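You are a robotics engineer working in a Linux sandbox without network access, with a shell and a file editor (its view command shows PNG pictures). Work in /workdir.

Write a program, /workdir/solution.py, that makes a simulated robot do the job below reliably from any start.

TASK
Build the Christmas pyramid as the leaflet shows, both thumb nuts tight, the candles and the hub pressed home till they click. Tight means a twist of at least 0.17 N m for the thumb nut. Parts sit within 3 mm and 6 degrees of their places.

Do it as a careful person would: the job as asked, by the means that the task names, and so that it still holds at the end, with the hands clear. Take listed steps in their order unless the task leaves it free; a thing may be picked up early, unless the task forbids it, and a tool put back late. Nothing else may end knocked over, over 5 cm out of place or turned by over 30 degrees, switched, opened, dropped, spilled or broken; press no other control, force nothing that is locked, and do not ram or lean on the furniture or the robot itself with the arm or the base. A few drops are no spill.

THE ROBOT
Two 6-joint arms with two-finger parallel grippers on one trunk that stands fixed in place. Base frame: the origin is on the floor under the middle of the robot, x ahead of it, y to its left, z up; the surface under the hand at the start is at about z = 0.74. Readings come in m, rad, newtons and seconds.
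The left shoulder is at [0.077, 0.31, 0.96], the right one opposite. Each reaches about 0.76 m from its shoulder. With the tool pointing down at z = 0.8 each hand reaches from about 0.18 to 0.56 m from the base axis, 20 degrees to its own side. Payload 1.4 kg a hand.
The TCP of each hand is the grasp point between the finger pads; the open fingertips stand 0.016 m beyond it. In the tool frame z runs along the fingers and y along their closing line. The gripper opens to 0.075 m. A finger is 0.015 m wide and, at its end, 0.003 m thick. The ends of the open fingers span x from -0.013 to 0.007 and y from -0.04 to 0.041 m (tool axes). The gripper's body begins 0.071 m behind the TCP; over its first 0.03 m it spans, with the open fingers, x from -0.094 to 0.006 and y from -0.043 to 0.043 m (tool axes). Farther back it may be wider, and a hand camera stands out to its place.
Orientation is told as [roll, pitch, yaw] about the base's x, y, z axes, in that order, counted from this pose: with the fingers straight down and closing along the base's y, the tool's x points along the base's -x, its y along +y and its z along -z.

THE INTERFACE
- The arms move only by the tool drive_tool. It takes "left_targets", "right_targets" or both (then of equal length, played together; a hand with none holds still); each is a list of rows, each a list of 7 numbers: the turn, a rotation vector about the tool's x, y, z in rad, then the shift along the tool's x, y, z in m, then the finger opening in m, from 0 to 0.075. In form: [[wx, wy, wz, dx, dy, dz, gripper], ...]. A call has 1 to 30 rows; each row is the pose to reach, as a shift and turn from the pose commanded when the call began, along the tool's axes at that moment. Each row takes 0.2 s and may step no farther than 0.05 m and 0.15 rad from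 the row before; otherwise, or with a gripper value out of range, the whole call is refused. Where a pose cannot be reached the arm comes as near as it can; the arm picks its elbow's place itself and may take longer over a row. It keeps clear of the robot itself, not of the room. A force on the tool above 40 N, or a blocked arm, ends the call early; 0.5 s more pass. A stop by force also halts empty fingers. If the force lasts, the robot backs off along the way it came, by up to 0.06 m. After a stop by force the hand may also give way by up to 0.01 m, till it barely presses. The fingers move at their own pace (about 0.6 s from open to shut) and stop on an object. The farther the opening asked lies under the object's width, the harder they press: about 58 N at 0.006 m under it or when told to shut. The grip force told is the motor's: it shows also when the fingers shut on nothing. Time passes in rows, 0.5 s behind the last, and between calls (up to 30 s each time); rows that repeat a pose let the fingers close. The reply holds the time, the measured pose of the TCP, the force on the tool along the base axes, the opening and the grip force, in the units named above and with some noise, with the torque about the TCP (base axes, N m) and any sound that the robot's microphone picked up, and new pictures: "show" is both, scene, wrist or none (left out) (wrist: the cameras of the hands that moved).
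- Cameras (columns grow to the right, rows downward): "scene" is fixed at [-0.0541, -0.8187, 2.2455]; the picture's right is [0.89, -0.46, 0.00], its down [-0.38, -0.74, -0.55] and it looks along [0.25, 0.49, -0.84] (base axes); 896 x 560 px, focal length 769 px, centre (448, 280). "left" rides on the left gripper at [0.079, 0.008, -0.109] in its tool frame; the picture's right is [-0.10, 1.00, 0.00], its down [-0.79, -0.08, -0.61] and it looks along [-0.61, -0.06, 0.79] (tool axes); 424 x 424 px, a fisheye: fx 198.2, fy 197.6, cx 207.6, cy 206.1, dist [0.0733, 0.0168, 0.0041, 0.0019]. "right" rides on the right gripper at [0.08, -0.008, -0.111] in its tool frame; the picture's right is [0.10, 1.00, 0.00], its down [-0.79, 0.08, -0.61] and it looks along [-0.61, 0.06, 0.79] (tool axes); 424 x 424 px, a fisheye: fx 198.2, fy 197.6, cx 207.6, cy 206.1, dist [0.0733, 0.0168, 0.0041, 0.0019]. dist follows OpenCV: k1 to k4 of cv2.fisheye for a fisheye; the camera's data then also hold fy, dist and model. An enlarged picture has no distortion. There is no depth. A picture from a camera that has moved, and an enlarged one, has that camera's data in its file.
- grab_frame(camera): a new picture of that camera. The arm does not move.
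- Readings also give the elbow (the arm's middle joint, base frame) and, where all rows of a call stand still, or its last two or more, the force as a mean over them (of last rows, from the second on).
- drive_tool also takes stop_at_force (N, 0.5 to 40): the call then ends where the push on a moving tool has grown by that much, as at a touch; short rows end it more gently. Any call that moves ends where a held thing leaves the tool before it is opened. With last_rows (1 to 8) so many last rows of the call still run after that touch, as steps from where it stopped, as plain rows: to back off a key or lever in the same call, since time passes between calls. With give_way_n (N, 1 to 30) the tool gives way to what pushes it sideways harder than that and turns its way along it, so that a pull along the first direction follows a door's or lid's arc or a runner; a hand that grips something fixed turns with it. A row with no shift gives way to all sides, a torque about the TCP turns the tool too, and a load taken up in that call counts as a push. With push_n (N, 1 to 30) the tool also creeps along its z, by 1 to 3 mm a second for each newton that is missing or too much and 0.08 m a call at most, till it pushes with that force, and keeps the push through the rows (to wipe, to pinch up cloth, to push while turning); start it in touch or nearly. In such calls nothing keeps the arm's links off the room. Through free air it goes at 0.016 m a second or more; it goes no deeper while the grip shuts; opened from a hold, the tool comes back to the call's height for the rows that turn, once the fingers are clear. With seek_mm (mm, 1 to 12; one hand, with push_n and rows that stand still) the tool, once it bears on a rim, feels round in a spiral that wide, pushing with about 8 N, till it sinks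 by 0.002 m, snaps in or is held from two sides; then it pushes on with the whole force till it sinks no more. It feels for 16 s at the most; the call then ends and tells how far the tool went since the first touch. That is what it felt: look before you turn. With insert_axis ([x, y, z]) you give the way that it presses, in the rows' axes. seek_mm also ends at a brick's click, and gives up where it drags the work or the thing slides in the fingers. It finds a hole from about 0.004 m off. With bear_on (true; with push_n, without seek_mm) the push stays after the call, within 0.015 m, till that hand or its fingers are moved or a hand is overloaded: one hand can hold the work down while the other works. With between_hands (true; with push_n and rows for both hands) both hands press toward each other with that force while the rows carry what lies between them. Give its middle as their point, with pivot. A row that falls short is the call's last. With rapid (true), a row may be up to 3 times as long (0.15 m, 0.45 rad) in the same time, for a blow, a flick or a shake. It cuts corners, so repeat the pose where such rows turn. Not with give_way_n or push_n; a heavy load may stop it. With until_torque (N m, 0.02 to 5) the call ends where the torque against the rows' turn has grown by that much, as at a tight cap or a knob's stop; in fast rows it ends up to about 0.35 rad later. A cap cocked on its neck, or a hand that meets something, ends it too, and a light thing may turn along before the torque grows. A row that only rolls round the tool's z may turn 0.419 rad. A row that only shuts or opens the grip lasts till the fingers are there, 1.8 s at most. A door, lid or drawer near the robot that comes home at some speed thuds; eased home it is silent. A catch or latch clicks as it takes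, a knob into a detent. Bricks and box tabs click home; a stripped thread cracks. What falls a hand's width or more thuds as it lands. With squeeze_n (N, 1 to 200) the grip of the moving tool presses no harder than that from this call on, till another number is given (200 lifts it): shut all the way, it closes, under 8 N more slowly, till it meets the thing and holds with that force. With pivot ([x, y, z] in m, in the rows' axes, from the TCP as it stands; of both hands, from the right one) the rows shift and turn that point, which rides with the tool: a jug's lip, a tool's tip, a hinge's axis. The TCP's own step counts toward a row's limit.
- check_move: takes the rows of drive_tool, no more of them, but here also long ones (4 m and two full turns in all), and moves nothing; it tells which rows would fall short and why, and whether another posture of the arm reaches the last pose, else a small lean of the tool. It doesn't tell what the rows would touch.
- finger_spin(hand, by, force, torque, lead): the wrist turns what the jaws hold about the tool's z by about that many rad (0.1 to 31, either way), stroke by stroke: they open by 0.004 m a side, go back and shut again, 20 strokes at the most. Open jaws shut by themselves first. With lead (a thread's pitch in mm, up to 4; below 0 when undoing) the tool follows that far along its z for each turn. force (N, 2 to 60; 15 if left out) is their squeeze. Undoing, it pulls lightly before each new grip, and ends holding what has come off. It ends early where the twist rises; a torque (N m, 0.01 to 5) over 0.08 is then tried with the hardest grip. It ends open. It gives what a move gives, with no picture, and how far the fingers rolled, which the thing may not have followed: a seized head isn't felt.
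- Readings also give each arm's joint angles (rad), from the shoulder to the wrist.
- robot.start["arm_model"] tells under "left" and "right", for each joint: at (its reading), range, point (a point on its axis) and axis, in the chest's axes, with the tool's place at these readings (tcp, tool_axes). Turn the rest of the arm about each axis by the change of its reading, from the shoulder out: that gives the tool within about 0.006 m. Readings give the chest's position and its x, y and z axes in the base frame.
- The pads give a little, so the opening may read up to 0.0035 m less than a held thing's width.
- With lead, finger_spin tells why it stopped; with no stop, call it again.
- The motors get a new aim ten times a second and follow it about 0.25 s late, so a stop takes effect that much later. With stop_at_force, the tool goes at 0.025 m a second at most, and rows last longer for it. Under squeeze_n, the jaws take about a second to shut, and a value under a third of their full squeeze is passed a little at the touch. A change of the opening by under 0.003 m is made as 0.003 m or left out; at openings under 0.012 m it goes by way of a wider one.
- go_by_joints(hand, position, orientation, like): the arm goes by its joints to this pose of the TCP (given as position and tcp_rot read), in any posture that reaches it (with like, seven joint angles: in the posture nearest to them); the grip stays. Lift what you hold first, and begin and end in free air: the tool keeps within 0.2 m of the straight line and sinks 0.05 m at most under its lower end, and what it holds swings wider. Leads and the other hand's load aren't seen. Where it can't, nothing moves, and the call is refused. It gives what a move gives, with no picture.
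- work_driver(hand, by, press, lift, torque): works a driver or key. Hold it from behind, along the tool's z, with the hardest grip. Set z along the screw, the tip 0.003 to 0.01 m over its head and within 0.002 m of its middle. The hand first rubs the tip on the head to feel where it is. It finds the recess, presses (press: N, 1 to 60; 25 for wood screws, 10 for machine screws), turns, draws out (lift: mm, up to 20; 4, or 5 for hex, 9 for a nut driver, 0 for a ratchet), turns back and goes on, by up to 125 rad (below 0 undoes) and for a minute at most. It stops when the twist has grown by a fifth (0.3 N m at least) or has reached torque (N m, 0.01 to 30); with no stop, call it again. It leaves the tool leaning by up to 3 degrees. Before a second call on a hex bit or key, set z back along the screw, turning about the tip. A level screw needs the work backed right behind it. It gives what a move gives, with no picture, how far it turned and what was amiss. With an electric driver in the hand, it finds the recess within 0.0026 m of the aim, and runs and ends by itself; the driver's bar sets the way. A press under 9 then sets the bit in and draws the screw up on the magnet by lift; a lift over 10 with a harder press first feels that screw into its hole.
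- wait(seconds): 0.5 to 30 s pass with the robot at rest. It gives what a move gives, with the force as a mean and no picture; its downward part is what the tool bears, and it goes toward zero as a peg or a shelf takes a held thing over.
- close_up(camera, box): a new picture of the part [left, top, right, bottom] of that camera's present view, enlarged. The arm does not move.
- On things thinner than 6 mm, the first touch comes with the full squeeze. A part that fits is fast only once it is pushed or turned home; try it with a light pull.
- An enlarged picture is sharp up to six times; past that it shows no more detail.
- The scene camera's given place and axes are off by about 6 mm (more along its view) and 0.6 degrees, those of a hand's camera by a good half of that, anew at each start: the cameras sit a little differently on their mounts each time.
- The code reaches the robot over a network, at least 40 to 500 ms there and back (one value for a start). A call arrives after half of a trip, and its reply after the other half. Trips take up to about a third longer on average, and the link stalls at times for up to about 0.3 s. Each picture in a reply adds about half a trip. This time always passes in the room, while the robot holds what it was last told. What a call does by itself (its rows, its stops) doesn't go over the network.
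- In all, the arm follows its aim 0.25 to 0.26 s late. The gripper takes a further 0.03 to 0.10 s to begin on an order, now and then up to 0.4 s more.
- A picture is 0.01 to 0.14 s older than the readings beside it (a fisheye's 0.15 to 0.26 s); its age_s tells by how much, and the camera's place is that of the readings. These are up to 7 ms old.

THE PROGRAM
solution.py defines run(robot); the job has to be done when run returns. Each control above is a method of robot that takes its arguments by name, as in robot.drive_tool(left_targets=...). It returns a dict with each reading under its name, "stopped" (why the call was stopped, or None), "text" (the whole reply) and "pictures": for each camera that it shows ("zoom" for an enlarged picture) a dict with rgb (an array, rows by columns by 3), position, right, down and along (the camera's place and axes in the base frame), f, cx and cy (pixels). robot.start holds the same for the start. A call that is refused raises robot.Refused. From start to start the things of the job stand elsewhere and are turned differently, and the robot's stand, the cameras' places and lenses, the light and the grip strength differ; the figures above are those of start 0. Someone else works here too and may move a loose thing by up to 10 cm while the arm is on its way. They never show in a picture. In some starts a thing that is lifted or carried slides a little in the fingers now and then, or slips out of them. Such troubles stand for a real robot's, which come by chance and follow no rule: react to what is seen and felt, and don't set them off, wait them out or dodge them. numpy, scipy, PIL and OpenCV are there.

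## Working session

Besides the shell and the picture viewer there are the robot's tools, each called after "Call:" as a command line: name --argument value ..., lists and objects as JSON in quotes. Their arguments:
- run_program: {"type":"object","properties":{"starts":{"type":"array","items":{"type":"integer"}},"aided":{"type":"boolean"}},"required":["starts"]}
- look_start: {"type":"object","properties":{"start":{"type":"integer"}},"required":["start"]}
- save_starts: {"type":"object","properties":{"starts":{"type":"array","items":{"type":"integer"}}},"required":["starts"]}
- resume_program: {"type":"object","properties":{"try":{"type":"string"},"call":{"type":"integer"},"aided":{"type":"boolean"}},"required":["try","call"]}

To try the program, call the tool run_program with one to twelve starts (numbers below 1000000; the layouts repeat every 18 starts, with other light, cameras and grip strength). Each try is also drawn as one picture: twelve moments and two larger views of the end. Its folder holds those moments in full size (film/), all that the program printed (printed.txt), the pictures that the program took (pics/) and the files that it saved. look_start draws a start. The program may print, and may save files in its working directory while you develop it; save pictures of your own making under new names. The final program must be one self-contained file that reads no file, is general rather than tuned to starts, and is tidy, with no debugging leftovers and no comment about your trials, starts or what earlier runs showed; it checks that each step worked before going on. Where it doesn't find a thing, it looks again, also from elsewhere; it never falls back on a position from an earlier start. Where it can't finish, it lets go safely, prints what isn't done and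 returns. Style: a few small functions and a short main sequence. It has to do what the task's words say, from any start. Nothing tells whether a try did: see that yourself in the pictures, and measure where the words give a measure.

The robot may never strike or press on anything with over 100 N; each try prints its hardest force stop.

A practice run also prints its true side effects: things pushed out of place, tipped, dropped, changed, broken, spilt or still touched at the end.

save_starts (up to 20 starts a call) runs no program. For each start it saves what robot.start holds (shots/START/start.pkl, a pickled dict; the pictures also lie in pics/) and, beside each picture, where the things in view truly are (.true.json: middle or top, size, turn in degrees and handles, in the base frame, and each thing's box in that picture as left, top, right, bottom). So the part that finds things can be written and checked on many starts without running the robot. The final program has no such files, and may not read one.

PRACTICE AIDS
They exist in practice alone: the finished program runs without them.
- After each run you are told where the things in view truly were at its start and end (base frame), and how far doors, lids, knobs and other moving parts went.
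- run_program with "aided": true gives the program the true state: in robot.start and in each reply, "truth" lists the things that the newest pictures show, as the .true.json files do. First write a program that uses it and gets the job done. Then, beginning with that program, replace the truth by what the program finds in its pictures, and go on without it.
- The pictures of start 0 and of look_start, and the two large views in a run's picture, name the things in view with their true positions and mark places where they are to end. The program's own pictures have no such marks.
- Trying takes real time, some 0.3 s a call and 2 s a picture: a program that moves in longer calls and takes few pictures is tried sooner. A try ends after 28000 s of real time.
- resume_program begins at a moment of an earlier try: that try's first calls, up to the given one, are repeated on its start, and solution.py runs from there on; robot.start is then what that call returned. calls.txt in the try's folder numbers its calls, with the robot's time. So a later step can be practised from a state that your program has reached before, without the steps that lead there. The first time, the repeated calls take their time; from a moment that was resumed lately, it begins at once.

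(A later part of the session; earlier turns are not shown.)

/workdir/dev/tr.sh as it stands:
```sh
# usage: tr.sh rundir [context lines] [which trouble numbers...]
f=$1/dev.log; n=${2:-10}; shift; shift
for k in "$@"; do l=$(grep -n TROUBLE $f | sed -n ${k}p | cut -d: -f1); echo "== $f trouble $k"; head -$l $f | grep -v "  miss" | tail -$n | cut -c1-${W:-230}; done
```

```bash
cd /workdir/runs; W=330 bash ../dev/tr.sh 033_start53 14 1; W=330 bash ../dev/tr.sh 033_start53 48 3; cat 033_start53/printed.txt | tail -30
```

```text
== 033_start53/dev.log trouble 1
638 TW 1 41.0 0.22 0.11 [ -7.78 -12.73   4.3  -20.66  22.35  41.94]
639   drive r 2  at [364.5 -52.1 879.7] aim-at [ 8.34 -2.18  2.63] F [2.6, 2.0, 1.1] w 23.4 51.5 
639 TW 1 41.1 0.27 0.16 [ -8.02 -18.6   16.52 -30.14  21.11  46.31]
640   drive r 2  at [364.  -52.  879.6] aim-at [ 8.85 -2.32  3.4 ] F [-3.2, -0.6, 2.0] w 23.4 52.2 
640 TW 1 41.2 0.27 0.16 [ -8.91 -17.11  11.55 -25.86  19.78  44.15]
641   drive r 2  at [363.5 -52.  880.1] aim-at [ 9.34 -2.3   3.61] F [-3.1, -2.2, 1.1] w 23.4 52.3 
641 TW 1 41.3 0.36 0.25 [ -8.74 -11.87   2.95 -17.99  20.17  43.81]
643   drive r 2  at [364.1 -52.  881.5] aim-at [ 8.69 -2.23  2.92] F [2.3, 1.3, 0.8] w 23.4 52.2 
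643 TW 1 41.5 0.23 0.12 [ -8.11 -12.38   7.48 -22.66  17.85  41.67]
644   drive r 2  at [360.7 -50.2 882.2] aim-at [10.33 -1.78  2.94] F [2.2, 1.4, 0.8] w 23.4 52.2 
644 TW 1 41.6 0.59 0.48 [ -6.3  -14.2   11.09 -27.95  21.31  77.82]
644 TIGHT 0.58 0.11 41.60000000000013
646   drive r 2  at [359.9 -49.  881.8] aim-at [ 1.07 -0.96  1.24] F [0.9, 0.7, 0.4] w 32.4 0.0 stopped in row 1 (left hand): the held thing left the tool; the commanded pose is now the measured one stopped in row 1 (left hand): the held thing left the tool; the commanded pose is now the measured one
646 TROUBLE the right hand was stopped: stopped in row 1 (left hand): the held thing left the tool; the commanded pose is now the measured one
== 033_start53/dev.log trouble 3
1063 TW 1 39.8 0.16 0.07 [  9.79 -17.57   6.56  13.84  -1.82 -13.77]
1064   drive l 2  at [380.2  60.4 875.3] aim-at [-7.54  0.89  5.14] F [9.0, -6.4, -0.3] w 23.4 51.9 
1064 TW 1 39.9 0.21 0.12 [ 10.99 -19.99  10.4   23.81  -1.58 -16.05]
1065   drive l 2  at [380.3  61.1 875.2] aim-at [-5.84  2.19  5.61] F [5.4, -2.5, -0.5] w 23.4 52.4 
1065 TW 1 40.0 0.12 0.02 [  7.91 -21.74  11.51  21.58   4.31 -19.18]
1066   drive l 2  at [378.6  61.2 874.8] aim-at [-6.45 -0.21  4.81] F [4.5, -3.8, -0.8] w 23.4 52.2 
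1066 TW 1 40.2 0.15 0.05 [  7.04 -15.4    1.68  27.13  -9.99 -21.51]
1067   drive l 2  at [379.7  61.5 874.7] aim-at [-5.93  1.5   4.6 ] F [5.4, -4.6, -0.4] w 23.4 51.9 
1067 TW 1 40.3 0.18 0.08 [  3.31 -14.1    0.08  30.79  -8.4  -18.25]
1068   drive l 2  at [380.7  61.1 874. ] aim-at [-0.43 -0.4   2.82] F [1.4, -0.5, -0.8] w 39.2 0.1 
1075   drive l 32  at [378.2  59.4 875.1] aim-at [ 0.11 -2.25  5.42] F [6.2, -4.4, 0.3] w 39.2 0.1 
1076   drive l 32  at [378.1  58.6 876.1] aim-at [ 0.21 -1.45  4.42] F [5.3, -2.9, 0.4] w 39.2 0.0 
1076 see v111 base 0.82/112 s1.5 d0.3/3.5 | turn 0.83/136 s1.1 d0.2/0.1 | colu 0.63/17 s0.6 d0.1/0.1 | bar 0.89/93 s0.9 d0.1/0.1 | cand 0.91/22 s1.2 d0.2/0.0 | cand 0.84/81 s0.7 d0.0/0.2 | nut 0.74/134 s1.0 d0.2/0.1
1077   drive l 4  at [382.7  58.2 875.2] aim-at [-0.37  0.51  5.06] F [5.0, -2.3, -1.1] w 39.2 0.1 
1079   drive l 2 {'squeeze_n': 60} at [382.5  58.  875.1] aim-at [ 0.88 -0.44  2.1 ] F [2.5, -1.3, -0.9] w 23.8 52.3 
1080   drive l 2  at [383.8  58.8 874.4] aim-at [-1.13  0.72 -1.11] F [-8.1, 5.4, 0.9] w 23.8 51.6 
1080 TW 1 40.4 0.13 0.03 [ -5.16   8.15  -6.27   7.06 -10.37 -26.77]
1080   drive l 2  at [385.4  58.9 875. ] aim-at [-2.82  0.6  -1.48] F [-5.0, 2.4, 0.6] w 23.8 52.4 
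1080 TW 1 40.6 0.18 0.08 [ -1.95  11.46 -10.1   15.19  -9.11 -30.7 ]
1082   drive l 2  at [385.1  58.4 875.1] aim-at [-3.36  0.15 -1.37] F [-3.9, 1.4, -0.8] w 23.8 52.8 
1082 TW 1 40.7 0.24 0.14 [  1.47   7.94  -5.43  10.29  -5.9  -32.53]
1082   drive l 2  at [384.4  57.8 874.9] aim-at [-3.18  0.75 -1.65] F [-7.9, 4.0, 0.1] w 23.8 52.2 
1082 TW 1 40.8 0.28 0.18 [  5.86   7.96  -6.51  11.39   7.13 -32.48]
1083   drive l 2  at [384.7  57.2 875.3] aim-at [-4.16  0.68 -1.88] F [-7.5, 4.3, 0.3] w 23.8 52.1 
1083 TW 1 41.0 0.25 0.15 [  7.91   4.53  -0.01   7.77   7.64 -31.22]
1084   drive l 2  at [384.8  57.1 875.6] aim-at [-4.54  0.62 -1.93] F [-4.0, 3.3, 0.9] w 23.8 52.0 
1084 TW 1 41.1 0.22 0.12 [  8.64   7.36  -3.7   11.29   5.98 -39.5 ]
1085   drive l 2  at [384.6  57.  875.9] aim-at [-4.99 -0.01 -1.84] F [-3.0, 2.8, 0.9] w 23.8 52.1 
1085 TW 1 41.2 0.31 0.21 [  9.75   9.82  -7.16  14.92   2.64 -40.39]
1086   drive l 2  at [384.8  57.1 876.1] aim-at [-5.05  0.47 -2.01] F [-0.7, -0.1, -0.5] w 23.8 52.1 
1086 TW 1 41.3 0.31 0.21 [ 10.35  13.04 -11.49  20.9    5.28 -38.8 ]
1087   drive l 2  at [384.7  57.2 876.1] aim-at [-5.46 -0.07 -1.74] F [-3.1, 2.9, 0.5] w 23.8 52.1 
1087 TW 1 41.5 0.32 0.22 [ 11.16  13.43 -12.47  22.52   1.98 -38.99]
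1088   drive l 2  at [385.9  56.6 876.2] aim-at [-7.19  0.09 -1.6 ] F [0.1, 1.4, 0.0] w 23.8 52.2 
1088 TW 1 41.6 0.46 0.36 [ 14.42  13.1  -11.62  26.88   1.88 -49.74]
1088 TIGHT 0.46 0.1 41.60000000000013
1090   drive l 2  at [387.   56.  876.3] aim-at [-0.48 -0.07  1.85] F [-0.9, 0.5, -0.1] w 32.8 0.1 stopped in row 1 (right hand): the held thing left the tool; the commanded pose is now the measured one stopped in row 1 (right hand): the held thing left the tool; the commanded pose is now the measured one
1090 TROUBLE the left hand was stopped: stopped in row 1 (right hand): the held thing left the tool; the commanded pose is now the measured one
1090 plan hub right 1.25 (-1.8 -6.7 36.0 mm | -76.5 99.7 44.2 deg) 
1091   drive l 1 {'pin': 1} at [387.2  56.2 876.2] aim-at [-0.2 -0.2  0.1] F [2.2, -0.3, 0.9] w 32.8 0.0 
1091 travel left 2 [-1.52  4.  ]
1097   drive l 23  at [250.6 423.2 987.7] aim-at [ 0.8  -0.91 -3.14] F [1.1, 0.3, 1.0] w 32.8 0.0 
1098   drive r 1 {'pin': 1} at [353.9 -35.2 868.8] aim-at [ 0.1 -0.2 -0.1] F [-0.4, 0.1, -1.3] w 28.1 1.5 
1098 travel right 57 [-4.44  4.  ]
1111   drive r 49  at [ 546.2 -412.1 1242.7] aim-at [   0.41   98.56 -411.12] F [-7.3, 1.5, -12.5] w 23.8 5.3 
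1115   drive r 49  at [ 603.5 -332.8  917.9] aim-at [-56.89  19.26 -86.32] F [-0.1, -4.0, 16.0] w 24.1 45.7 
1115 see v112 hub 0.09/186 s0.4 d0.4/0.1
1115 TROUBLE the hub is not seen where it should be
Setback: the right hand was stopped: stopped in row 1 (left hand): the held thing left the tool; the commanded pose is now the measured one.
Setback: the left hand was stopped: stopped in row 1 (right hand): the held thing left the tool; the commanded pose is now the measured one.
Setback: the hub is not seen where it should be.
Setback: a base is not found.
Setback: a base is not found.
Setback: a base is not found.
Setback: a base is not found.
Setback: a base is not found.
Not done: base, hub, vane
```

View /workdir/runs/033_start53/film.png

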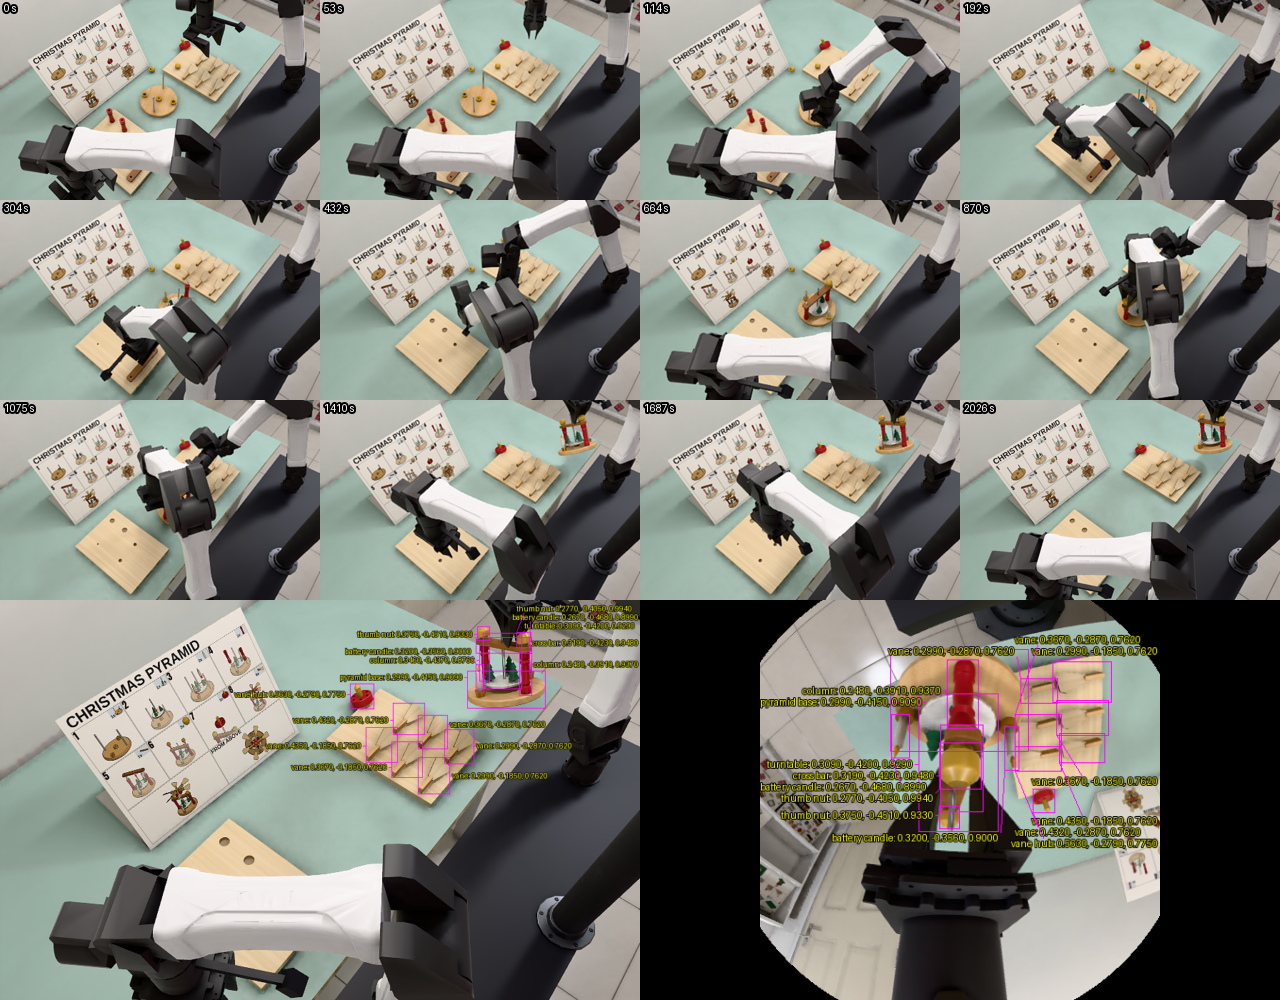

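```bash
cd /workdir/runs; for s in 36 37 38 39 42 43 44 45 49 50 52; do echo "== $s"; awk '/plan hub/{p=1} /plan vane|rotor/{p=0} p' 033_start$s/dev.log | grep -E "plan hub|put hub|pressed|lowered|TROUBLE|LEFT|snap|click|PECK|HAND" | cut -c1-250; done
```

```text
== 36
1084 plan hub right 0.70 (-1.5 1.5 39.7 mm | 63.5 153.3 -8.4 deg) 
1103 put hub [-0.69 -0.68 -0.26 -0.7   0.71  0.02  0.17  0.19 -0.97]
1114 PECK hub 0 [ 0.16  0.27 -8.39]
1115 lowered (0.6 -1.0 0.4 mm | -0.1 -0.1 -0.1 deg)
1118   drive r 6  at [352.7 -23.1 914.4] aim-at [-28.81 -28.88 -54.2 ] F [-0.5, -0.4, 19.6] w 13.2 38.0  heard: snap
1120 pressed 20 True (0.4 -0.7 -0.7 mm | -0.2 -0.1 -0.1 deg)
1124 LEFT hub (0.8 -0.4 -0.8 mm | -0.2 -0.1 -0.1 deg) True True
== 37
1048 plan hub right 0.79 (2.0 -3.5 38.9 mm | -139.3 80.4 37.3 deg) 
1079 put hub [-0.55 -0.67 -0.5  -0.76  0.65 -0.02  0.34  0.37 -0.87]
1090 PECK hub 0 [ 0.08  0.21 -7.97]
1091 lowered (-0.7 1.2 0.6 mm | 0.3 0.1 0.2 deg)
1094   drive r 9  at [340.4  -8.9 913. ] aim-at [-55.38 -57.11 -63.36] F [0.2, -1.0, 20.1] w 13.3 37.9  heard: snap
1096 pressed 20 True (-1.0 0.6 -0.7 mm | 0.2 0.1 -0.0 deg)
1101 LEFT hub (-0.5 0.7 -0.8 mm | 0.2 0.2 0.1 deg) True True
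== 38
1032 plan hub right 1.23 (-6.8 0.0 30.8 mm | 0.0 105.0 0.0 deg) 
1055 put hub [-0.16 -0.18 -0.97 -0.76  0.65 -0.    0.63  0.74 -0.24]
1065 PECK hub 0 [ -0.37  -0.84 -10.01]
1066 lowered (0.8 -0.2 1.6 mm | 0.2 0.8 0.4 deg)
1070 TROUBLE the right hand was stopped: stopped in row 14 (right hand): the arm was blocked; the commanded pose is now the measured one
1161 plan hub right 1.67 (-7.0 0.0 29.0 mm | 0.0 90.0 0.0 deg) 
1175 put hub [ 0.02  0.01 -1.   -0.99 -0.15 -0.02 -0.15  0.99  0.01]
1189 PECK hub 0 [-0.47  0.1  -8.23]
1190 lowered (-0.3 -0.4 2.1 mm | -1.2 -0.5 -0.9 deg)
1193   drive r 11  at [359.6  17.3 889.5] aim-at [-45.78 -20.85 -72.48] F [2.1, 1.1, 19.1] w 13.0 32.4  heard: snap stops so far: 1
1196 pressed 20 True (-0.7 1.6 0.7 mm | -1.0 0.5 -0.6 deg)
1200 LEFT hub (-0.5 0.3 -0.0 mm | 0.4 -0.2 -0.6 deg) True True
== 39
1001 plan hub right 0.69 (-2.8 -2.8 38.9 mm | -58.0 140.0 15.5 deg) 
1036 put hub [-0.56 -0.65 -0.51 -0.76  0.65  0.01  0.32  0.39 -0.86]
1047 PECK hub 0 [ 0.06  0.15 -7.4 ]
1048 lowered (0.8 1.1 0.8 mm | 0.1 -0.1 -0.0 deg)
1051   drive r 9  at [347.   34.  917.6] aim-at [-49.96 -57.75 -72.26] F [-0.6, -0.8, 20.4] w 13.4 37.7  heard: snap
1053 pressed 20 True (0.7 0.9 -0.5 mm | 0.1 -0.1 -0.1 deg)
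1057 LEFT hub (0.7 0.8 -0.8 mm | 0.3 -0.1 -0.1 deg) True True
== 42
1302 plan hub right 0.95 (4.0 4.0 37.7 mm | 140.8 58.3 -58.3 deg) 
1328 put hub [-0.48 -0.52 -0.71 -0.74  0.67  0.01  0.47  0.53 -0.71]
1339 PECK hub 0 [ 0.39  2.07 -5.97]
1340 lowered (-2.3 -2.0 1.2 mm | -0.8 1.0 0.4 deg)
1344 TROUBLE the right hand was stopped: stopped in row 11 (right hand): the arm was blocked; the commanded pose is now the measured one
1432 plan hub right 0.79 (2.8 2.8 38.9 mm | 151.2 62.6 -40.5 deg) 
1445 put hub [-0.49 -0.72 -0.5  -0.83  0.56 -0.    0.28  0.41 -0.87]
1456 PECK hub 0 [ 0.65  0.33 -6.54]
1457 lowered (-1.2 -1.0 0.5 mm | -0.2 0.3 -0.2 deg)
1460   drive r 9  at [369.   74.3 920.3] aim-at [-45.82 -60.24 -82.7 ] F [-1.5, -0.1, 20.5] w 13.2 37.1  heard: snap stops so far: 1
1462 pressed 20 True (-0.8 -0.8 -0.9 mm | -0.1 0.2 -0.2 deg)
1466 LEFT hub (-0.7 -1.0 -1.0 mm | -0.2 0.2 -0.0 deg) True True
== 43
1252 plan hub right 1.15 (0.0 5.7 37.7 mm | 100.8 100.8 -41.8 deg) 
1271 put hub [-0.5  -0.51 -0.7  -0.72  0.7   0.    0.49  0.51 -0.71]
1280 PECK hub 0 [ 0.04  0.64 -7.92]
1281 lowered (0.2 -3.3 2.0 mm | -0.7 -0.0 0.1 deg)
1285 TROUBLE the right hand was stopped: stopped in row 11 (right hand): the arm was blocked; the commanded pose is now the measured one
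1374 plan hub right 0.69 (0.0 4.0 38.9 mm | 110.4 110.4 -29.6 deg) 
1388 put hub [-0.64 -0.59 -0.5  -0.68  0.73  0.    0.37  0.34 -0.87]
1399 PECK hub 0 [ 0.23  0.01 -6.81]
1401 lowered (-0.9 -1.5 1.2 mm | -0.6 0.0 0.0 deg)
1404   drive r 9  at [398.7  -9.3 909.9] aim-at [-58.71 -50.8  -70.72] F [0.0, -0.8, 20.7] w 13.1 38.3  heard: snap stops so far: 1
1406 pressed 20 True (-0.1 -0.8 -0.2 mm | -0.1 -0.1 0.1 deg)
1410 LEFT hub (0.1 -0.8 -0.7 mm | -0.1 -0.0 0.2 deg) True True
== 44
1161 plan hub right 0.71 (-3.9 -1.0 38.9 mm | -19.6 148.9 5.3 deg) 
1179 put hub [-0.64 -0.58 -0.5  -0.67  0.74 -0.    0.37  0.33 -0.87]
1190 PECK hub 0 [-1.35  0.95 -8.67]
1191 lowered (1.9 0.5 1.0 mm | 0.2 -0.2 -0.1 deg)
1194   drive r 9  at [367.9 -31.5 917.4] aim-at [-57.08 -50.15 -67.29] F [-1.6, -0.7, 19.8] w 13.2 37.4  heard: snap
1196 pressed 20 True (1.4 0.4 -0.3 mm | 0.3 0.1 -0.1 deg)
1200 LEFT hub (1.1 0.4 -0.6 mm | 0.1 -0.3 -0.1 deg) True True
== 45
1131 plan hub right 0.70 (3.9 -1.0 38.9 mm | -168.8 22.2 45.2 deg) 
1165 put hub [-0.57 -0.65 -0.51 -0.75  0.66  0.01  0.33  0.39 -0.86]
1175 PECK hub 0 [ 1.79  2.62 -1.38]
1178 lowered (-0.9 0.4 0.8 mm | -0.0 0.6 -0.2 deg)
1180   drive r 9  at [372.1  21.6 912. ] aim-at [-52.66 -59.27 -72.6 ] F [-0.9, -0.9, 18.4] w 13.1 33.8  heard: snap
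1182 pressed 20 True (-1.1 0.2 -0.6 mm | 0.0 0.4 -0.4 deg)
1186 LEFT hub (-0.9 -0.0 -0.7 mm | 0.1 0.3 -0.2 deg) True True
== 49
1344 plan hub right 0.59 (0.0 0.0 36.0 mm | 178.5 -23.5 0.0 deg) 
1367 put hub [-0.79  0.62  0.01  0.62  0.79 -0.   -0.01  0.   -1.  ]
1377 PECK hub 0 [ 0.72 -0.   -7.42]
1378 lowered (-0.4 -0.4 1.2 mm | -0.1 -0.0 -0.0 deg)
1381   drive r 6  at [326.  -56.4 915.9] aim-at [ -5.95 -21.29 -46.96] F [-1.5, -1.3, 20.0] w 13.3 35.9  heard: snap
1382 pressed 20 True (-0.4 -0.8 -0.3 mm | 0.0 -0.1 0.0 deg)
1387 LEFT hub (-0.2 -0.9 -0.3 mm | 0.5 -0.2 -0.1 deg) True True
== 50
1109 plan hub right 1.26 (-3.4 -5.9 30.8 mm | -54.3 94.1 41.7 deg) 
1126 put hub [-0.23 -0.19 -0.96 -0.64  0.77 -0.    0.74  0.61 -0.3 ]
1136 PECK hub 0 [ -0.81  -1.07 -10.88]
1137 lowered (1.3 1.0 1.6 mm | 0.5 -0.3 0.5 deg)
1142 TROUBLE the right hand was stopped: stopped in row 16 (right hand): the arm was blocked; the commanded pose is now the measured one
1231 plan hub right 1.78 (-4.9 -4.9 29.0 mm | -35.2 84.9 35.2 deg) 
1245 put hub [ 0.    0.   -1.   -1.    0.05 -0.    0.05  1.    0.  ]
1260 PECK hub 0 [ -1.24  -0.45 -10.39]
1261 lowered (-0.2 0.1 2.0 mm | -0.1 -2.1 -11.0 deg)
1264   drive r 13  at [397.5 -12.4 901.2] aim-at [ -57.48  -21.99 -102.36] F [-0.7, 0.8, 20.0] w 13.2 39.2  heard: snap stops so far: 1
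1268 pressed 20 True (-0.9 0.5 0.2 mm | 0.2 -1.5 -10.5 deg)
1272 LEFT hub (-0.1 0.1 0.0 mm | -0.3 -0.1 -10.7 deg) True True
== 52
1162 plan hub right 0.95 (-4.9 -2.8 37.7 mm | -35.2 131.2 14.6 deg) 
1194 put hub [-0.48 -0.52 -0.71 -0.74  0.67  0.    0.48  0.52 -0.71]
1203 PECK hub 0 [-0.58 -0.27 -8.77]
1204 lowered (1.3 0.5 1.1 mm | 0.3 -0.5 -0.0 deg)
1208   drive r 12  at [394.9  71.4 933. ] aim-at [ -73.23  -85.49 -118.07] F [0.9, -1.0, 2.6] w 13.3 33.7 stopped in row 11 (right hand): the arm was blocked; the commanded pose is now the measured one heard: snap stops so far: 1 stopped in row 11 (r
1208 TROUBLE the right hand was stopped: stopped in row 11 (right hand): the arm was blocked; the commanded pose is now the measured one
1221 TROUBLE the right hand was stopped: stopped in row 23 (right hand): the arm was blocked; the commanded pose is now the measured one
1228 TROUBLE the right hand was stopped: stopped in row 10 (right hand): the arm was blocked; the commanded pose is now the measured one
1235 TROUBLE the right hand was stopped: stopped in row 9 (right hand): the arm was blocked; the commanded pose is now the measured one
1248 TROUBLE the right hand was stopped: stopped in row 28 (right hand): the arm was blocked; the commanded pose is now the measured one
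1255 TROUBLE the right hand was stopped: stopped in row 10 (right hand): the arm was blocked; the commanded pose is now the measured one
```

```bash
cd /workdir/runs; for s in 36 37 38 39 42 43 44 45 49 50 52 53; do grep -B1 "TROUBLE.*held thing" 033_start$s/dev.log | grep -c TROUBLE;  grep -B3 "TROUBLE.*held thing" 033_start$s/dev.log | grep -c TIGHT; done | paste - -; W=330 bash ../dev/tr.sh 033_start38 50 1
```

```text
0	0
1	1
0	0
1	1
2	2
1	1
0	0
2	2
3	1
1	1
2	2
2	2
== 033_start38/dev.log trouble 1
1018 TW 1 40.7 0.29 0.18 [  8.55 -11.2   14.52  12.13  13.68 -26.21]
1019   drive l 2  at [363.6  78.2 879.6] aim-at [-1.58  0.92  1.11] F [0.3, -1.5, -0.6] w 23.8 53.2 
1019 TW 1 40.8 0.26 0.15 [  8.27  -7.7    9.19   2.87  13.69 -23.61]
1020   drive l 2  at [363.5  78.7 879.7] aim-at [-5.23  3.44  1.2 ] F [7.5, -5.7, 1.0] w 23.8 52.8 
1020 TW 1 41.0 0.26 0.15 [  9.85 -12.11  15.01  15.45  14.03 -24.35]
1021   drive l 2  at [363.6  78.3 880.1] aim-at [-2.08  0.42  1.15] F [6.6, -4.4, 1.3] w 23.8 53.5 
1021 TW 1 41.1 0.20 0.09 [  9.03  -7.21   7.76   4.99  12.54 -22.5 ]
1022   drive l 2  at [362.6  79.2 880. ] aim-at [-4.86  2.66  1.25] F [5.0, -3.1, 0.9] w 23.8 53.1 
1022 TW 1 41.2 0.19 0.08 [  9.68 -13.2   15.25  12.01  13.05 -23.61]
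1022   drive l 2  at [363.   78.7 880.4] aim-at [-2.03 -0.22  1.43] F [4.7, -2.0, 0.7] w 23.8 53.2 
1022 TW 1 41.3 0.17 0.06 [  9.47 -10.22  10.69   0.7   12.45 -26.17]
1024   drive l 2  at [362.6  78.6 880.7] aim-at [-5.26  2.96  0.93] F [5.2, -5.1, 0.0] w 23.8 52.9 
1024 TW 1 41.5 0.52 0.41 [  7.38 -16.27  19.19  13.34  10.44 -47.51]
1024 TIGHT 0.49 0.11 41.47000000000013
1026   drive l 2  at [363.7  78.4 880.4] aim-at [-0.16 -0.59  0.87] F [1.0, -0.2, -0.8] w 32.8 0.1 
1028   drive l 7  at [362.7  79.9 913.9] aim-at [ 1.88 -2.29  7.26] F [-0.7, 1.2, -2.8] w 32.8 0.0 
1030   drive r 2  at [349.6 -16.3 839. ] aim-at [5.08 0.05 1.32] F [-0.7, -0.6, 0.6] w 41.8 0.0 
1032   drive r 10  at [346.5 -70.4 868.5] aim-at [-2.7  -1.96  0.94] F [3.5, 2.6, -1.9] w 41.8 0.0 
1032 see v106 base 0.82/112 s2.3 d3.5/4.0 | turn 0.69/153 s5.5 d0.6/0.6 | colu 0.80/55 s7.7 d1.3/0.7 | colu 0.70/35 s2.2 d0.4/0.3 | bar 0.87/76 s2.7 d0.4/0.1 | nut 0.53/16 s0.6 d0.1/0.0 | cand 0.75/70 s1.6 d0.2/0.5 | cand 0.86/32 s1.8 d0.2/1.0 | nut 0.85/136 s2.1 d0.3/0.3
1032 SAVED call 596 nut
1032 plan hub right 1.23 (-6.8 0.0 30.8 mm | 0.0 105.0 0.0 deg) 
1032 travel left 0 [4. 4.]
1040   drive l 34  at [274.7 418.  988.8] aim-at [-9.87  1.17  1.75] F [3.8, 1.1, 1.3] w 32.8 0.0 
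1042   drive l 34  at [268.1 422.3 990.2] aim-at [-3.27 -3.13  0.35] F [4.2, 1.3, 1.6] w 32.8 0.0 
1042 travel right 0 [4. 4.]
1047   drive r 20  at [ 587.2 -304.9  800.5] aim-at [ 1.27 -3.98 -4.07] F [-4.7, 0.3, 0.8] w 24.6 0.2 
1047 see v107 hub 0.78/136 s2.7 d2.8/0.5
1049   drive r 7  at [ 605.8 -308.   780. ] aim-at [ 0.98 -3.41 -4.98] F [-8.1, -0.7, 2.4] w 24.6 0.1 
1049 see v108 hub 0.77/117 s2.2 d0.7/0.4
1051   drive r 5  at [ 617.2 -307.7  770.4] aim-at [-0.59 -1.55 -5.38] F [0.8, 0.0, -0.6] w 24.6 0.2 
1051 grasp error (-0.9 -0.2 0.1 mm | 0.0 -0.0 0.1 deg)
1053   drive r 2 {'squeeze_n': 40} at [ 617.1 -307.2  770.5] aim-at [ 0.89 -0.63  0.91] F [-0.1, 0.0, 0.6] w 13.3 33.4 
1055   drive r 7  at [ 616.3 -307.5  798.8] aim-at [ 6.16 -0.39 14.35] F [-0.4, 0.2, -2.6] w 13.3 33.0 
1055 see v109 hub 0.73/136 s1.7 d1.4/1.2
1055 in hand (1.3 0.2 -0.3 mm | -0.4 1.1 -0.2 deg)
1055 put cost 1.2152974421897602
1055 put hub [-0.16 -0.18 -0.97 -0.76  0.65 -0.    0.63  0.74 -0.24]
1055 travel right 0 [4. 4.]
1060   drive r 20  at [357.5  24.3 921.6] aim-at [-1.17  1.7   6.29] F [3.5, 1.8, -2.5] w 13.3 33.6 
1060 see v110 turn 0.83/85 s5.1 d3.1/1.4 | colu 0.89/59 s7.2 d2.5/1.3 | bar 0.84/70 s3.8 d0.6/0.2 | nut 0.81/60 s2.1 d0.4/0.2 | nut 0.79/88 s6.5 d1.9/0.7 | hub 0.71/110 s1.2 d0.3/0.1
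1062   drive r 4  at [361.1  22.5 909.8] aim-at [ 0.98 -1.87 -3.15] F [-0.4, 0.0, 2.4] w 13.3 33.7 
1062 see v111 turn 0.81/112 s2.9 d0.7/0.4 | colu 0.89/57 s4.0 d0.7/0.3 | bar 0.73/93 s5.7 d0.7/0.3 | nut 0.81/61 s2.4 d0.4/0.1 | nut 0.81/80 s5.7 d1.4/0.3 | hub 0.71/103 s0.5 d0.2/0.1
1062 hover [-1.46 -1.47  0.57]
1065   drive r 9  at [362.2  22.7 898.9] aim-at [ 0.16 -2.3  -4.85] F [-0.5, 0.0, 2.9] w 13.3 33.8 
1065 PECK hub 0 [ -0.37  -0.84 -10.01]
1066   drive r 3  at [362.2  25.5 898.1] aim-at [ -1.34  -4.07 -10.27] F [-1.0, -1.5, 6.3] w 13.3 33.5 
1066 see v112 turn 0.84/138 s6.3 d1.2/1.1 | colu 0.89/51 s8.0 d1.7/1.0 | colu 0.80/23 s4.3 d1.0/0.9 | bar 0.71/76 s2.9 d0.3/0.2 | nut 0.81/65 s1.4 d0.2/0.0 | nut 0.79/70 s3.9 d0.6/0.1 | MOVED1 | hub 0.70/107 s0.4 d1.2/2.1
1066 lowered (0.8 -0.2 1.6 mm | 0.2 0.8 0.4 deg)
1070   drive r 16  at [363.   24.  896.3] aim-at [ -96.56 -100.39 -148.69] F [-2.1, -1.6, 2.6] w 13.3 33.2 stopped in row 14 (right hand): the arm was blocked; the commanded pose is now the measured one right hand out of reach, approached as far as the arm can: row 13 (row 13: the arm would meet the robot's body; short by 0.003 
1070 TROUBLE the right hand was stopped: stopped in row 14 (right hand): the arm was blocked; the commanded pose is now the measured one
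```

```bash
cd /workdir/runs; grep -h "out of reach" 033_start*/dev.log | grep drive | sed 's/heard.*stops so far: [0-9]*//' | cut -c1-420; grep -h "pressed" 033_start*/dev.log | awk '{print $3,$4}' | sort | uniq -c
```

```text
1070   drive r 16  at [363.   24.  896.3] aim-at [ -96.56 -100.39 -148.69] F [-2.1, -1.6, 2.6] w 13.3 33.2 stopped in row 14 (right hand): the arm was blocked; the commanded pose is now the measured one right hand out of reach, approached as far as the arm can: row 13 (row 13: the arm would meet the robot's body; short by 0.003 m and 0.017 rad) stops so far: 1 stopped in row 14 (right hand): the arm was blocked; the 
1479   drive r 37  at [322.2 -92.8 809.9] aim-at [-5.84 -3.13 -5.68] F [-0.8, 0.8, 3.7] w 75.0 0.1  right hand out of reach, approached as far as the arm can: row 4 (row 4: the arm would meet the robot's body; short by 0.005 m and 0.0 rad) stops so far: 1
2059   drive r 40  at [321.9 -93.9 809.5] aim-at [-6.8  -1.96 -6.54] F [1.5, -1.1, 4.4] w 75.0 0.0  right hand out of reach, approached as far as the arm can: row 7 (row 7: the arm would meet the robot's body; short by 0.007 m and 0.017 rad) stops so far: 1
2216   drive r 28  at [321.2 -92.9 809.4] aim-at [-5.82 -3.64 -6.48] F [1.0, 0.8, 2.5] w 74.4 0.1  right hand out of reach, approached as far as the arm can: row 25 (row 25: the arm would meet the robot's body; short by 0.007 m and 0.017 rad) stops so far: 1
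1226   drive l 39  at [ 263.5 -167.7  813.6] aim-at [ -4.76  10.8  -21.61] F [-0.5, 2.2, 2.8] w 19.1 0.1  left hand out of reach, approached as far as the arm can: row 6 (row 6: the arm would meet the robot's body; short by 0.008 m and 0.017 rad)
1643   drive l 46  at [ 278.8 -179.   843.9] aim-at [ -5.35  21.02 -41.54] F [0.6, 0.0, 3.1] w 19.1 0.1  left hand out of reach, approached as far as the arm can: row 12 (row 12: the arm would meet the robot's body; short by 0.014 m and 0.017 rad)
1756   drive l 46  at [ 279.9 -179.   842.1] aim-at [ -7.06  21.39 -40.97] F [-0.6, 2.0, 0.5] w 19.1 0.1  left hand out of reach, approached as far as the arm can: row 12 (row 12: the arm would meet the robot's body; short by 0.013 m and 0.017 rad)
1874   drive l 46  at [ 278.2 -179.   842.3] aim-at [ -5.3   21.6  -40.03] F [-1.0, 2.8, 2.3] w 19.1 0.0  left hand out of reach, approached as far as the arm can: row 12 (row 12: the arm would meet the robot's body; short by 0.013 m and 0.017 rad)
1991   drive l 46  at [ 278.2 -179.2  845.9] aim-at [ -4.99  21.87 -43.05] F [-0.5, -0.1, 3.1] w 19.1 0.1  left hand out of reach, approached as far as the arm can: row 12 (row 12: the arm would meet the robot's body; short by 0.016 m and 0.017 rad)
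2111   drive l 46  at [ 277.1 -178.3  842.2] aim-at [ -4.08  20.94 -39.31] F [-0.1, -1.5, 2.1] w 19.1 0.0  left hand out of reach, approached as far as the arm can: row 12 (row 12: the arm would meet the robot's body; short by 0.011 m and 0.017 rad)
193   drive l 6  at [265.2 -57.7 806.1] aim-at [-27.11  23.53 -55.44] F [-0.9, 2.0, 14.6] w 10.5 32.2  left hand out of reach, approached as far as the arm can: row 3 (row 3: the arm would meet the robot's body; short by 0.004 m and 0.017 rad)
1666   drive r 4  at [ 233.  -338.9  769.1] aim-at [-2.49 -4.11 -6.91] F [1.0, 1.9, 1.6] w 20.1 0.0  right hand out of reach, approached as far as the arm can: row 3 (row 3: the arm would meet the robot's body; short by 0.005 m and 0.0 rad)
1969   drive l 47  at [ 245.  -340.   868.6] aim-at [ -3.21  17.61 -70.56] F [2.6, -6.3, 2.2] w 20.1 0.1  left hand out of reach, approached as far as the arm can: row 12 (row 12: the arm would meet the robot's body; short by 0.006 m and 0.0 rad)
2080   drive l 51  at [ 264.8 -310.2  858.4] aim-at [-26.91 -13.43 -62.45] F [-1.6, 10.1, 1.0] w 20.1 0.1  left hand out of reach, approached as far as the arm can: row 16 (row 16: the arm would meet the robot's body; short by 0.004 m and 0.0 rad)
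2441   drive l 47  at [ 245.1 -342.1  869.2] aim-at [ -4.72  19.75 -72.36] F [1.4, -6.3, 3.0] w 20.1 0.0  left hand out of reach, approached as far as the arm can: row 12 (row 12: the arm would meet the robot's body; short by 0.008 m and 0.017 rad)
2567   drive l 49  at [ 244.3 -340.4  869.4] aim-at [ -3.88  17.34 -71.16] F [1.3, -3.9, 1.6] w 20.1 0.1  left hand out of reach, approached as far as the arm can: row 14 (row 14: the arm would meet the robot's body; short by 0.006 m and 0.0 rad)
2702   drive l 53  at [ 247.5 -332.   866.5] aim-at [ -6.88  10.08 -70.05] F [0.6, 3.0, 2.4] w 20.1 0.0  left hand out of reach, approached as far as the arm can: row 18 (row 18: the arm would meet the robot's body; short by 0.004 m and 0.0 rad)
     34 20 True
```

```bash
cd /workdir/runs; W=260 bash ../dev/tr.sh 033_start44 14 2 3;  W=260 bash ../dev/tr.sh 033_start49 12 1 6 7 8 10; W=260 bash ../dev/tr.sh 033_start42 12 6 9 10
```

```text
== 033_start44/dev.log trouble 2
1200 travel right 0 [4. 4.]
1204   drive r 13  at [ 289.8 -162.9  831.9] aim-at [ 1.66 -1.71  1.98] F [3.9, 5.2, -2.1] w 74.9 0.0 
1204 travel right 1 [4. 4.]
1211   drive r 27  at [ 307.4 -161.6  828.3] aim-at [-0.33  0.62 -1.66] F [-1.5, -1.0, 1.2] w 74.9 0.1 
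1211 ACCEPT True vane 0.72 [ 299.26 -174.07  755.01] [-0.04  0.52  0.85] 0.72/32 0.50/152 0.39/0 0.31/0
1211 see v122 
1211 see v123 
1211 plan vane left 2.15 (5.3 0.0 19.1 mm | 0.0 165.0 0.0 deg) 
1211 travel right 0 [4. 4.]
1217   drive r 15  at [ 277.8 -419.4  986.3] aim-at [-2.37 -0.96  5.27] F [1.0, 0.5, -0.8] w 74.9 0.0 
1217 travel left 4 [ 4.   -6.34]
1224   drive l 39  at [ 305.6 -191.8  934.9] aim-at [ -46.86   34.9  -142.91] F [2.6, -4.4, 1.8] w 19.1 0.0 
1226   drive l 39  at [ 263.5 -167.7  813.6] aim-at [ -4.76  10.8  -21.61] F [-0.5, 2.2, 2.8] w 19.1 0.1  left hand out of reach, approached as far as the arm can: row 6 (row 6: the arm would meet the robot's body; short by 0.008 m and 0.017 rad)
1226 TROUBLE the left hand was stopped: out of reach
== 033_start44/dev.log trouble 3
1615   drive r 35  at [ 287.6 -164.1  830.2] aim-at [-0.27 -0.63 -2.2 ] F [0.2, 0.2, 2.4] w 74.9 0.1 
1615 travel right 19 [4. 4.]
1625   drive r 37  at [ 302.6 -159.6  914. ] aim-at [  3.92  -0.36 -85.59] F [-2.8, -1.5, 0.0] w 74.9 0.1 
1627   drive r 37  at [ 307.3 -159.3  832.6] aim-at [-0.78 -0.66 -4.19] F [1.4, -0.8, 1.7] w 74.9 0.1 
1627 ACCEPT True vane 0.71 [ 299.24 -173.81  754.96] [-0.04  0.52  0.85] 0.71/32 0.49/152 0.35/0 0.35/0
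1627 see v183 
1627 see v184 
1627 plan vane left 2.45 (20.8 0.0 22.1 mm | 178.5 -0.0 23.5 deg) 
1627 travel right 0 [4. 4.]
1632   drive r 15  at [ 276.2 -420.7  985.7] aim-at [-2.62 -1.69  7.49] F [0.0, 0.5, -2.6] w 74.9 0.0 
1632 travel left 4 [4.   3.95]
1640   drive l 46  at [445.4 -38.  974. ] aim-at [-171.95 -119.98 -171.64] F [0.2, 0.1, 2.3] w 19.1 0.0 
1643   drive l 46  at [ 278.8 -179.   843.9] aim-at [ -5.35  21.02 -41.54] F [0.6, 0.0, 3.1] w 19.1 0.1  left hand out of reach, approached as far as the arm can: row 12 (row 12: the arm would meet the robot's body; short by 0.014 m and 0.017 rad)
1643 TROUBLE the left hand was stopped: out of reach
== 033_start49/dev.log trouble 1
185   drive l 28  at [266.5 -54.5 832. ] aim-at [-0.03  0.64 -7.52] F [0.4, 0.8, 1.9] w 10.5 31.8 
185 see v022 base 0.80/247 s6.4 d3.7/1.4 | turn 0.84/222 s2.0 d0.7/0.2 | cand 0.77/54 s1.2 d0.1/0.1
187   drive l 5  at [269.1 -55.5 820.3] aim-at [-0.46  1.64 -7.02] F [-1.9, 3.4, 1.4] w 10.5 31.8 
187 see v023 base 0.84/226 s5.0 d2.8/0.6 | turn 0.84/231 s1.4 d0.1/0.1 | cand 0.75/57 s1.2 d0.1/0.2
187 hover [1.57 1.22 4.94]
190   drive l 10  at [266.  -57.8 808.4] aim-at [-2.53  0.67 -8.16] F [1.5, -1.5, 2.4] w 10.5 32.0 
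190 PECK candle 0 [-0.38 -0.47 -6.8 ]
191   drive l 3  at [266.6 -57.3 808.1] aim-at [ -0.7    1.93 -11.64] F [0.7, -0.8, 4.4] w 10.5 32.1 
191 see v024 base 0.83/225 s1.9 d0.8/0.2 | turn 0.84/229 s1.1 d0.1/0.1 | cand 0.74/41 s0.8 d0.1/0.4
191 lowered (-0.3 -0.2 2.9 mm | -0.1 -0.1 0.6 deg)
193   drive l 6  at [265.2 -57.7 806.1] aim-at [-27.11  23.53 -55.44] F [-0.9, 2.0, 14.6] w 10.5 32.2  left hand out of reach, approached as far as the arm can: row 3 (row 3: the arm would meet the robot's body; short by 0.004 m and 0.017 rad)
193 TROUBLE the left hand was stopped: out of reach
== 033_start49/dev.log trouble 6
1657   drive r 29  at [ 268.  -350.9  833.2] aim-at [-0.96  1.43 -2.58] F [-0.1, 0.7, 1.7] w 74.8 0.0 
1657 ACCEPT True vane 0.67 [ 267.91 -356.21  756.25] [0.08 0.57 0.81] 0.67/35 0.43/147 0.33/0 0.32/0
1657 see v155 
1657 see v156 
1657 plan vane right 0.48 (8.0 0.0 19.5 mm | 0.0 180.0 0.0 deg) 
1657 travel right 0 [4. 4.]
1662   drive r 17  at [ 235.7 -321.3  794.2] aim-at [ 2.28  0.36 -0.64] F [-2.1, -0.7, 1.7] w 20.1 0.0 
1662 see v157 vane 0.68/123 s3.2 d2.3/1.0
1664   drive r 6  at [ 233.7 -334.6  775.2] aim-at [-1.45 -1.6  -0.91] F [-0.6, 3.2, 1.9] w 20.1 0.1 
1664 see v158 vane 0.59/125 s2.2 d0.9/0.5
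1666   drive r 4  at [ 233.  -338.9  769.1] aim-at [-2.49 -4.11 -6.91] F [1.0, 1.9, 1.6] w 20.1 0.0  right hand out of reach, approached as far as the arm can: row 3 (row 3: the arm would meet the robot's body; short by 0.005 m and 0.0 rad)
1666 TROUBLE the right hand was stopped: out of reach
== 033_start49/dev.log trouble 7
1948 travel right 2 [4. 4.]
1955   drive r 29  at [ 267.5 -351.4  833.2] aim-at [-0.85  1.06 -3.02] F [0.7, 0.1, 1.3] w 75.1 0.1 
1955 ACCEPT True vane 0.66 [ 267.78 -356.04  756.63] [0.09 0.58 0.81] 0.66/36 0.48/148 0.30/0 0.31/0
1955 see v198 
1955 see v199 
1955 plan vane left 3.34 (20.8 0.0 22.1 mm | 178.5 -0.0 23.5 deg) 
1955 travel right 0 [4. 4.]
1959   drive r 12  at [ 261.3 -416.2  988.7] aim-at [-0.53  0.37  4.58] F [-0.2, 1.2, -1.6] w 75.1 0.2 
1959 travel left 2 [4. 4.]
1966   drive l 47  at [ 467.9 -112.6  931.7] aim-at [-226.11 -209.79 -133.66] F [-5.9, 7.2, -1.3] w 20.1 0.0 
1969   drive l 47  at [ 245.  -340.   868.6] aim-at [ -3.21  17.61 -70.56] F [2.6, -6.3, 2.2] w 20.1 0.1  left hand out of reach, approached as far as the arm can: row 12 (row 12: the arm would meet the robot's body; short by 0.006 m and 0.0 rad)
1969 TROUBLE the left hand was stopped: out of reach
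== 033_start49/dev.log trouble 8
2056 travel right 2 [4. 4.]
2063   drive r 29  at [ 267.7 -352.1  833.5] aim-at [-0.57  0.78 -2.97] F [0.7, 1.1, 1.8] w 75.1 0.1 
2063 ACCEPT True vane 0.69 [ 267.36 -356.46  756.32] [0.08 0.57 0.81] 0.69/36 0.49/148 0.31/0 0.32/0
2063 see v200 
2063 see v201 
2063 plan vane left 3.73 (20.8 0.0 22.1 mm | 178.5 -0.0 23.5 deg) 
2063 travel right 0 [4. 4.]
2068   drive r 12  at [ 261.4 -415.6  988.5] aim-at [-1.32 -0.73  3.77] F [-0.3, 1.3, -1.8] w 75.1 0.1 
2068 travel left 16 [4. 4.]
2076   drive l 51  at [ 515.6    8.6 1043.8] aim-at [-277.71 -332.23 -247.85] F [-7.9, 7.0, -6.3] w 20.1 0.1 
2080   drive l 51  at [ 264.8 -310.2  858.4] aim-at [-26.91 -13.43 -62.45] F [-1.6, 10.1, 1.0] w 20.1 0.1  left hand out of reach, approached as far as the arm can: row 16 (row 16: the arm would meet the robot's body; short by 0.004 m and 0.0 rad)
2080 TROUBLE the left hand was stopped: out of reach
== 033_start49/dev.log trouble 10
2419 travel right 2 [4. 4.]
2427   drive r 29  at [ 269.1 -350.6  832.9] aim-at [-1.34  0.86 -2.64] F [0.0, 0.0, 1.5] w 75.1 0.0 
2427 ACCEPT True vane 0.70 [ 267.52 -356.34  756.28] [0.08 0.57 0.81] 0.70/36 0.50/148 0.34/0 0.32/0
2427 see v202 
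2427 see v203 
2427 plan vane left 3.16 (20.8 0.0 22.1 mm | 178.5 -0.0 23.5 deg) 
2427 travel right 0 [4. 4.]
2431   drive r 12  at [ 260.5 -415.5  986.6] aim-at [-1.03 -0.77  4.79] F [0.5, 1.0, -1.9] w 75.1 0.0 
2431 travel left 2 [4. 4.]
2438   drive l 47  at [ 465.6 -116.2  932.6] aim-at [-225.22 -206.15 -135.76] F [-7.1, 9.3, -1.3] w 20.1 0.0 
2441   drive l 47  at [ 245.1 -342.1  869.2] aim-at [ -4.72  19.75 -72.36] F [1.4, -6.3, 3.0] w 20.1 0.0  left hand out of reach, approached as far as the arm can: row 12 (row 12: the arm would meet the robot's body; short by 0.008 m and 0.017 rad)
2441 TROUBLE the left hand was stopped: out of reach
== 033_start42/dev.log trouble 6
1464   drive r 2  at [372.   78.  926.7] aim-at [-0.09  0.85  0.93] F [-1.1, -1.9, 0.0] w 22.4 0.2  stops so far: 1
1466   drive r 8  at [362.   59.7 960.1] aim-at [ 0.45 -1.52 10.17] F [-2.2, -2.3, -3.5] w 22.4 0.2  stops so far: 1
1466 see v130 base 0.77/92 s1.8 d1.1/0.1 | turn 0.76/123 s1.6 d0.6/0.1 | colu 0.80/45 s2.1 d0.3/0.2 | colu 0.74/47 s0.7 d0.1/0.5 | bar 0.77/83 s1.9 d0.5/0.1 | nut 0.83/129 s1.5 d0.5/0.1 | nut 0.79/68 s1.4 d0.2/0.2 | cand 0.85/75 s1.1 d0.2/0.9 | cand 0.84/63 s0
1466 LEFT hub (-0.7 -1.0 -1.0 mm | -0.2 0.2 -0.0 deg) True True
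1466 SAVED call 890 hub
1466 rotor -26.755751587536103
1466 travel right 0 [4. 4.]
1470   drive r 13  at [357.  -68.9 845.1] aim-at [-1.99 -5.73 -6.03] F [-1.6, 1.5, 1.4] w 75.0 0.0  stops so far: 1
1470 travel right 5 [4. 4.]
1478   drive r 37  at [365.8 -62.3 867.6] aim-at [-49.44 -33.63 -63.38] F [-0.5, 1.5, 3.4] w 75.0 0.1  stops so far: 1
1479   drive r 37  at [322.2 -92.8 809.9] aim-at [-5.84 -3.13 -5.68] F [-0.8, 0.8, 3.7] w 75.0 0.1  right hand out of reach, approached as far as the arm can: row 4 (row 4: the arm would meet the robot's body; short by 0.005 m and 0.0 rad) stops so far: 1
1479 TROUBLE the right hand was stopped: out of reach
== 033_start42/dev.log trouble 9
2034   drive r 2  at [346.   67.4 925.3] aim-at [0.37 0.03 0.6 ] F [1.6, 2.8, 0.0] w 13.2 0.1  stops so far: 1
2040   drive r 25  at [371.8  47.3 922.6] aim-at [ 1.56 -0.39 -1.91] F [-5.2, -3.2, -2.4] w 13.2 0.4  stops so far: 1
2041   drive r 2  at [371.7  47.4 923.1] aim-at [0.56 0.15 1.04] F [-0.5, 0.2, -0.7] w 17.2 0.1  stops so far: 1
2043   drive r 7  at [369.2  26.6 952.1] aim-at [ 0.73  0.22 11.44] F [-2.3, -0.2, -2.4] w 17.2 0.0  stops so far: 1
2043 see v185 turn 0.83/69 s3.2 d3.1/5.4 | hub 0.85/112 s2.1 d0.9/0.4 | colu 0.82/65 s2.7 d0.4/0.5 | bar 0.79/38 s4.1 d0.9/0.8 | nut 0.77/87 s2.1 d0.5/0.6 | vane 0.86/124 s4.9 d2.1/0.8 | vane 0.89/103 s1.4 d0.3/0.2 | cand 0.83/70 s2.7 d0.6/0.6 | vane 0.81/124 
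2043 rotor 28.939772335555478
2043 travel right 4 [4.   2.64]
2048   drive r 19  at [321.4 -88.5 834.7] aim-at [-1.93 -1.43 -3.73] F [-0.6, 0.3, 2.5] w 75.0 0.0  stops so far: 1
2048 travel right 18 [3.18 4.  ]
2057   drive r 40  at [415.7 -78.  945.5] aim-at [-100.6   -17.86 -142.54] F [0.1, 1.6, 3.0] w 75.0 0.1  stops so far: 1
2059   drive r 40  at [321.9 -93.9 809.5] aim-at [-6.8  -1.96 -6.54] F [1.5, -1.1, 4.4] w 75.0 0.0  right hand out of reach, approached as far as the arm can: row 7 (row 7: the arm would meet the robot's body; short by 0.007 m and 0.017 rad) stops so far: 1
2059 TROUBLE the right hand was stopped: out of reach
== 033_start42/dev.log trouble 10
2194 grasp error (-0.8 -0.1 -1.1 mm | -0.1 -0.2 -0.2 deg)
2196   drive r 2  at [349.6  60.2 925.6] aim-at [0.76 0.34 1.01] F [-0.2, -0.8, -0.6] w 13.2 0.1  stops so far: 1
2201   drive r 25  at [378.1  47.6 923.7] aim-at [ 1.68 -0.73 -2.36] F [-6.2, -4.2, -2.2] w 13.2 0.5  stops so far: 1
2203   drive r 2  at [378.2  48.6 924.5] aim-at [ 0.63 -0.65  0.75] F [1.8, 1.0, 0.0] w 17.2 0.1  stops so far: 1
2205   drive r 7  at [380.6  28.3 955.3] aim-at [ 0.69 -0.57 10.86] F [-0.6, 1.2, -2.9] w 17.2 0.0  stops so far: 1
2205 see v200 turn 0.81/89 s1.5 d1.0/5.3 | hub 0.77/119 s3.0 d1.3/0.5 | colu 0.71/19 s2.5 d0.8/0.7 | colu 0.79/70 s2.9 d0.7/0.2 | bar 0.77/44 s1.3 d0.2/0.2 | nut 0.75/59 s1.8 d0.2/0.5 | vane 0.87/101 s3.0 d0.8/0.8 | vane 0.75/42 s1.6 d0.3/0.1 | vane 0.85/133 s
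2205 rotor 17.91885504866093
2205 travel right 3 [4. 4.]
2210   drive r 17  at [319.4 -88.9 833. ] aim-at [-0.26 -1.9  -3.21] F [-0.6, -0.8, 1.8] w 74.4 0.0  stops so far: 1
2210 travel right 1 [4. 4.]
2216   drive r 28  at [321.2 -92.9 809.4] aim-at [-5.82 -3.64 -6.48] F [1.0, 0.8, 2.5] w 74.4 0.1  right hand out of reach, approached as far as the arm can: row 25 (row 25: the arm would meet the robot's body; short by 0.007 m and 0.017 rad) stops so far: 1
2216 TROUBLE the right hand was stopped: out of reach
```

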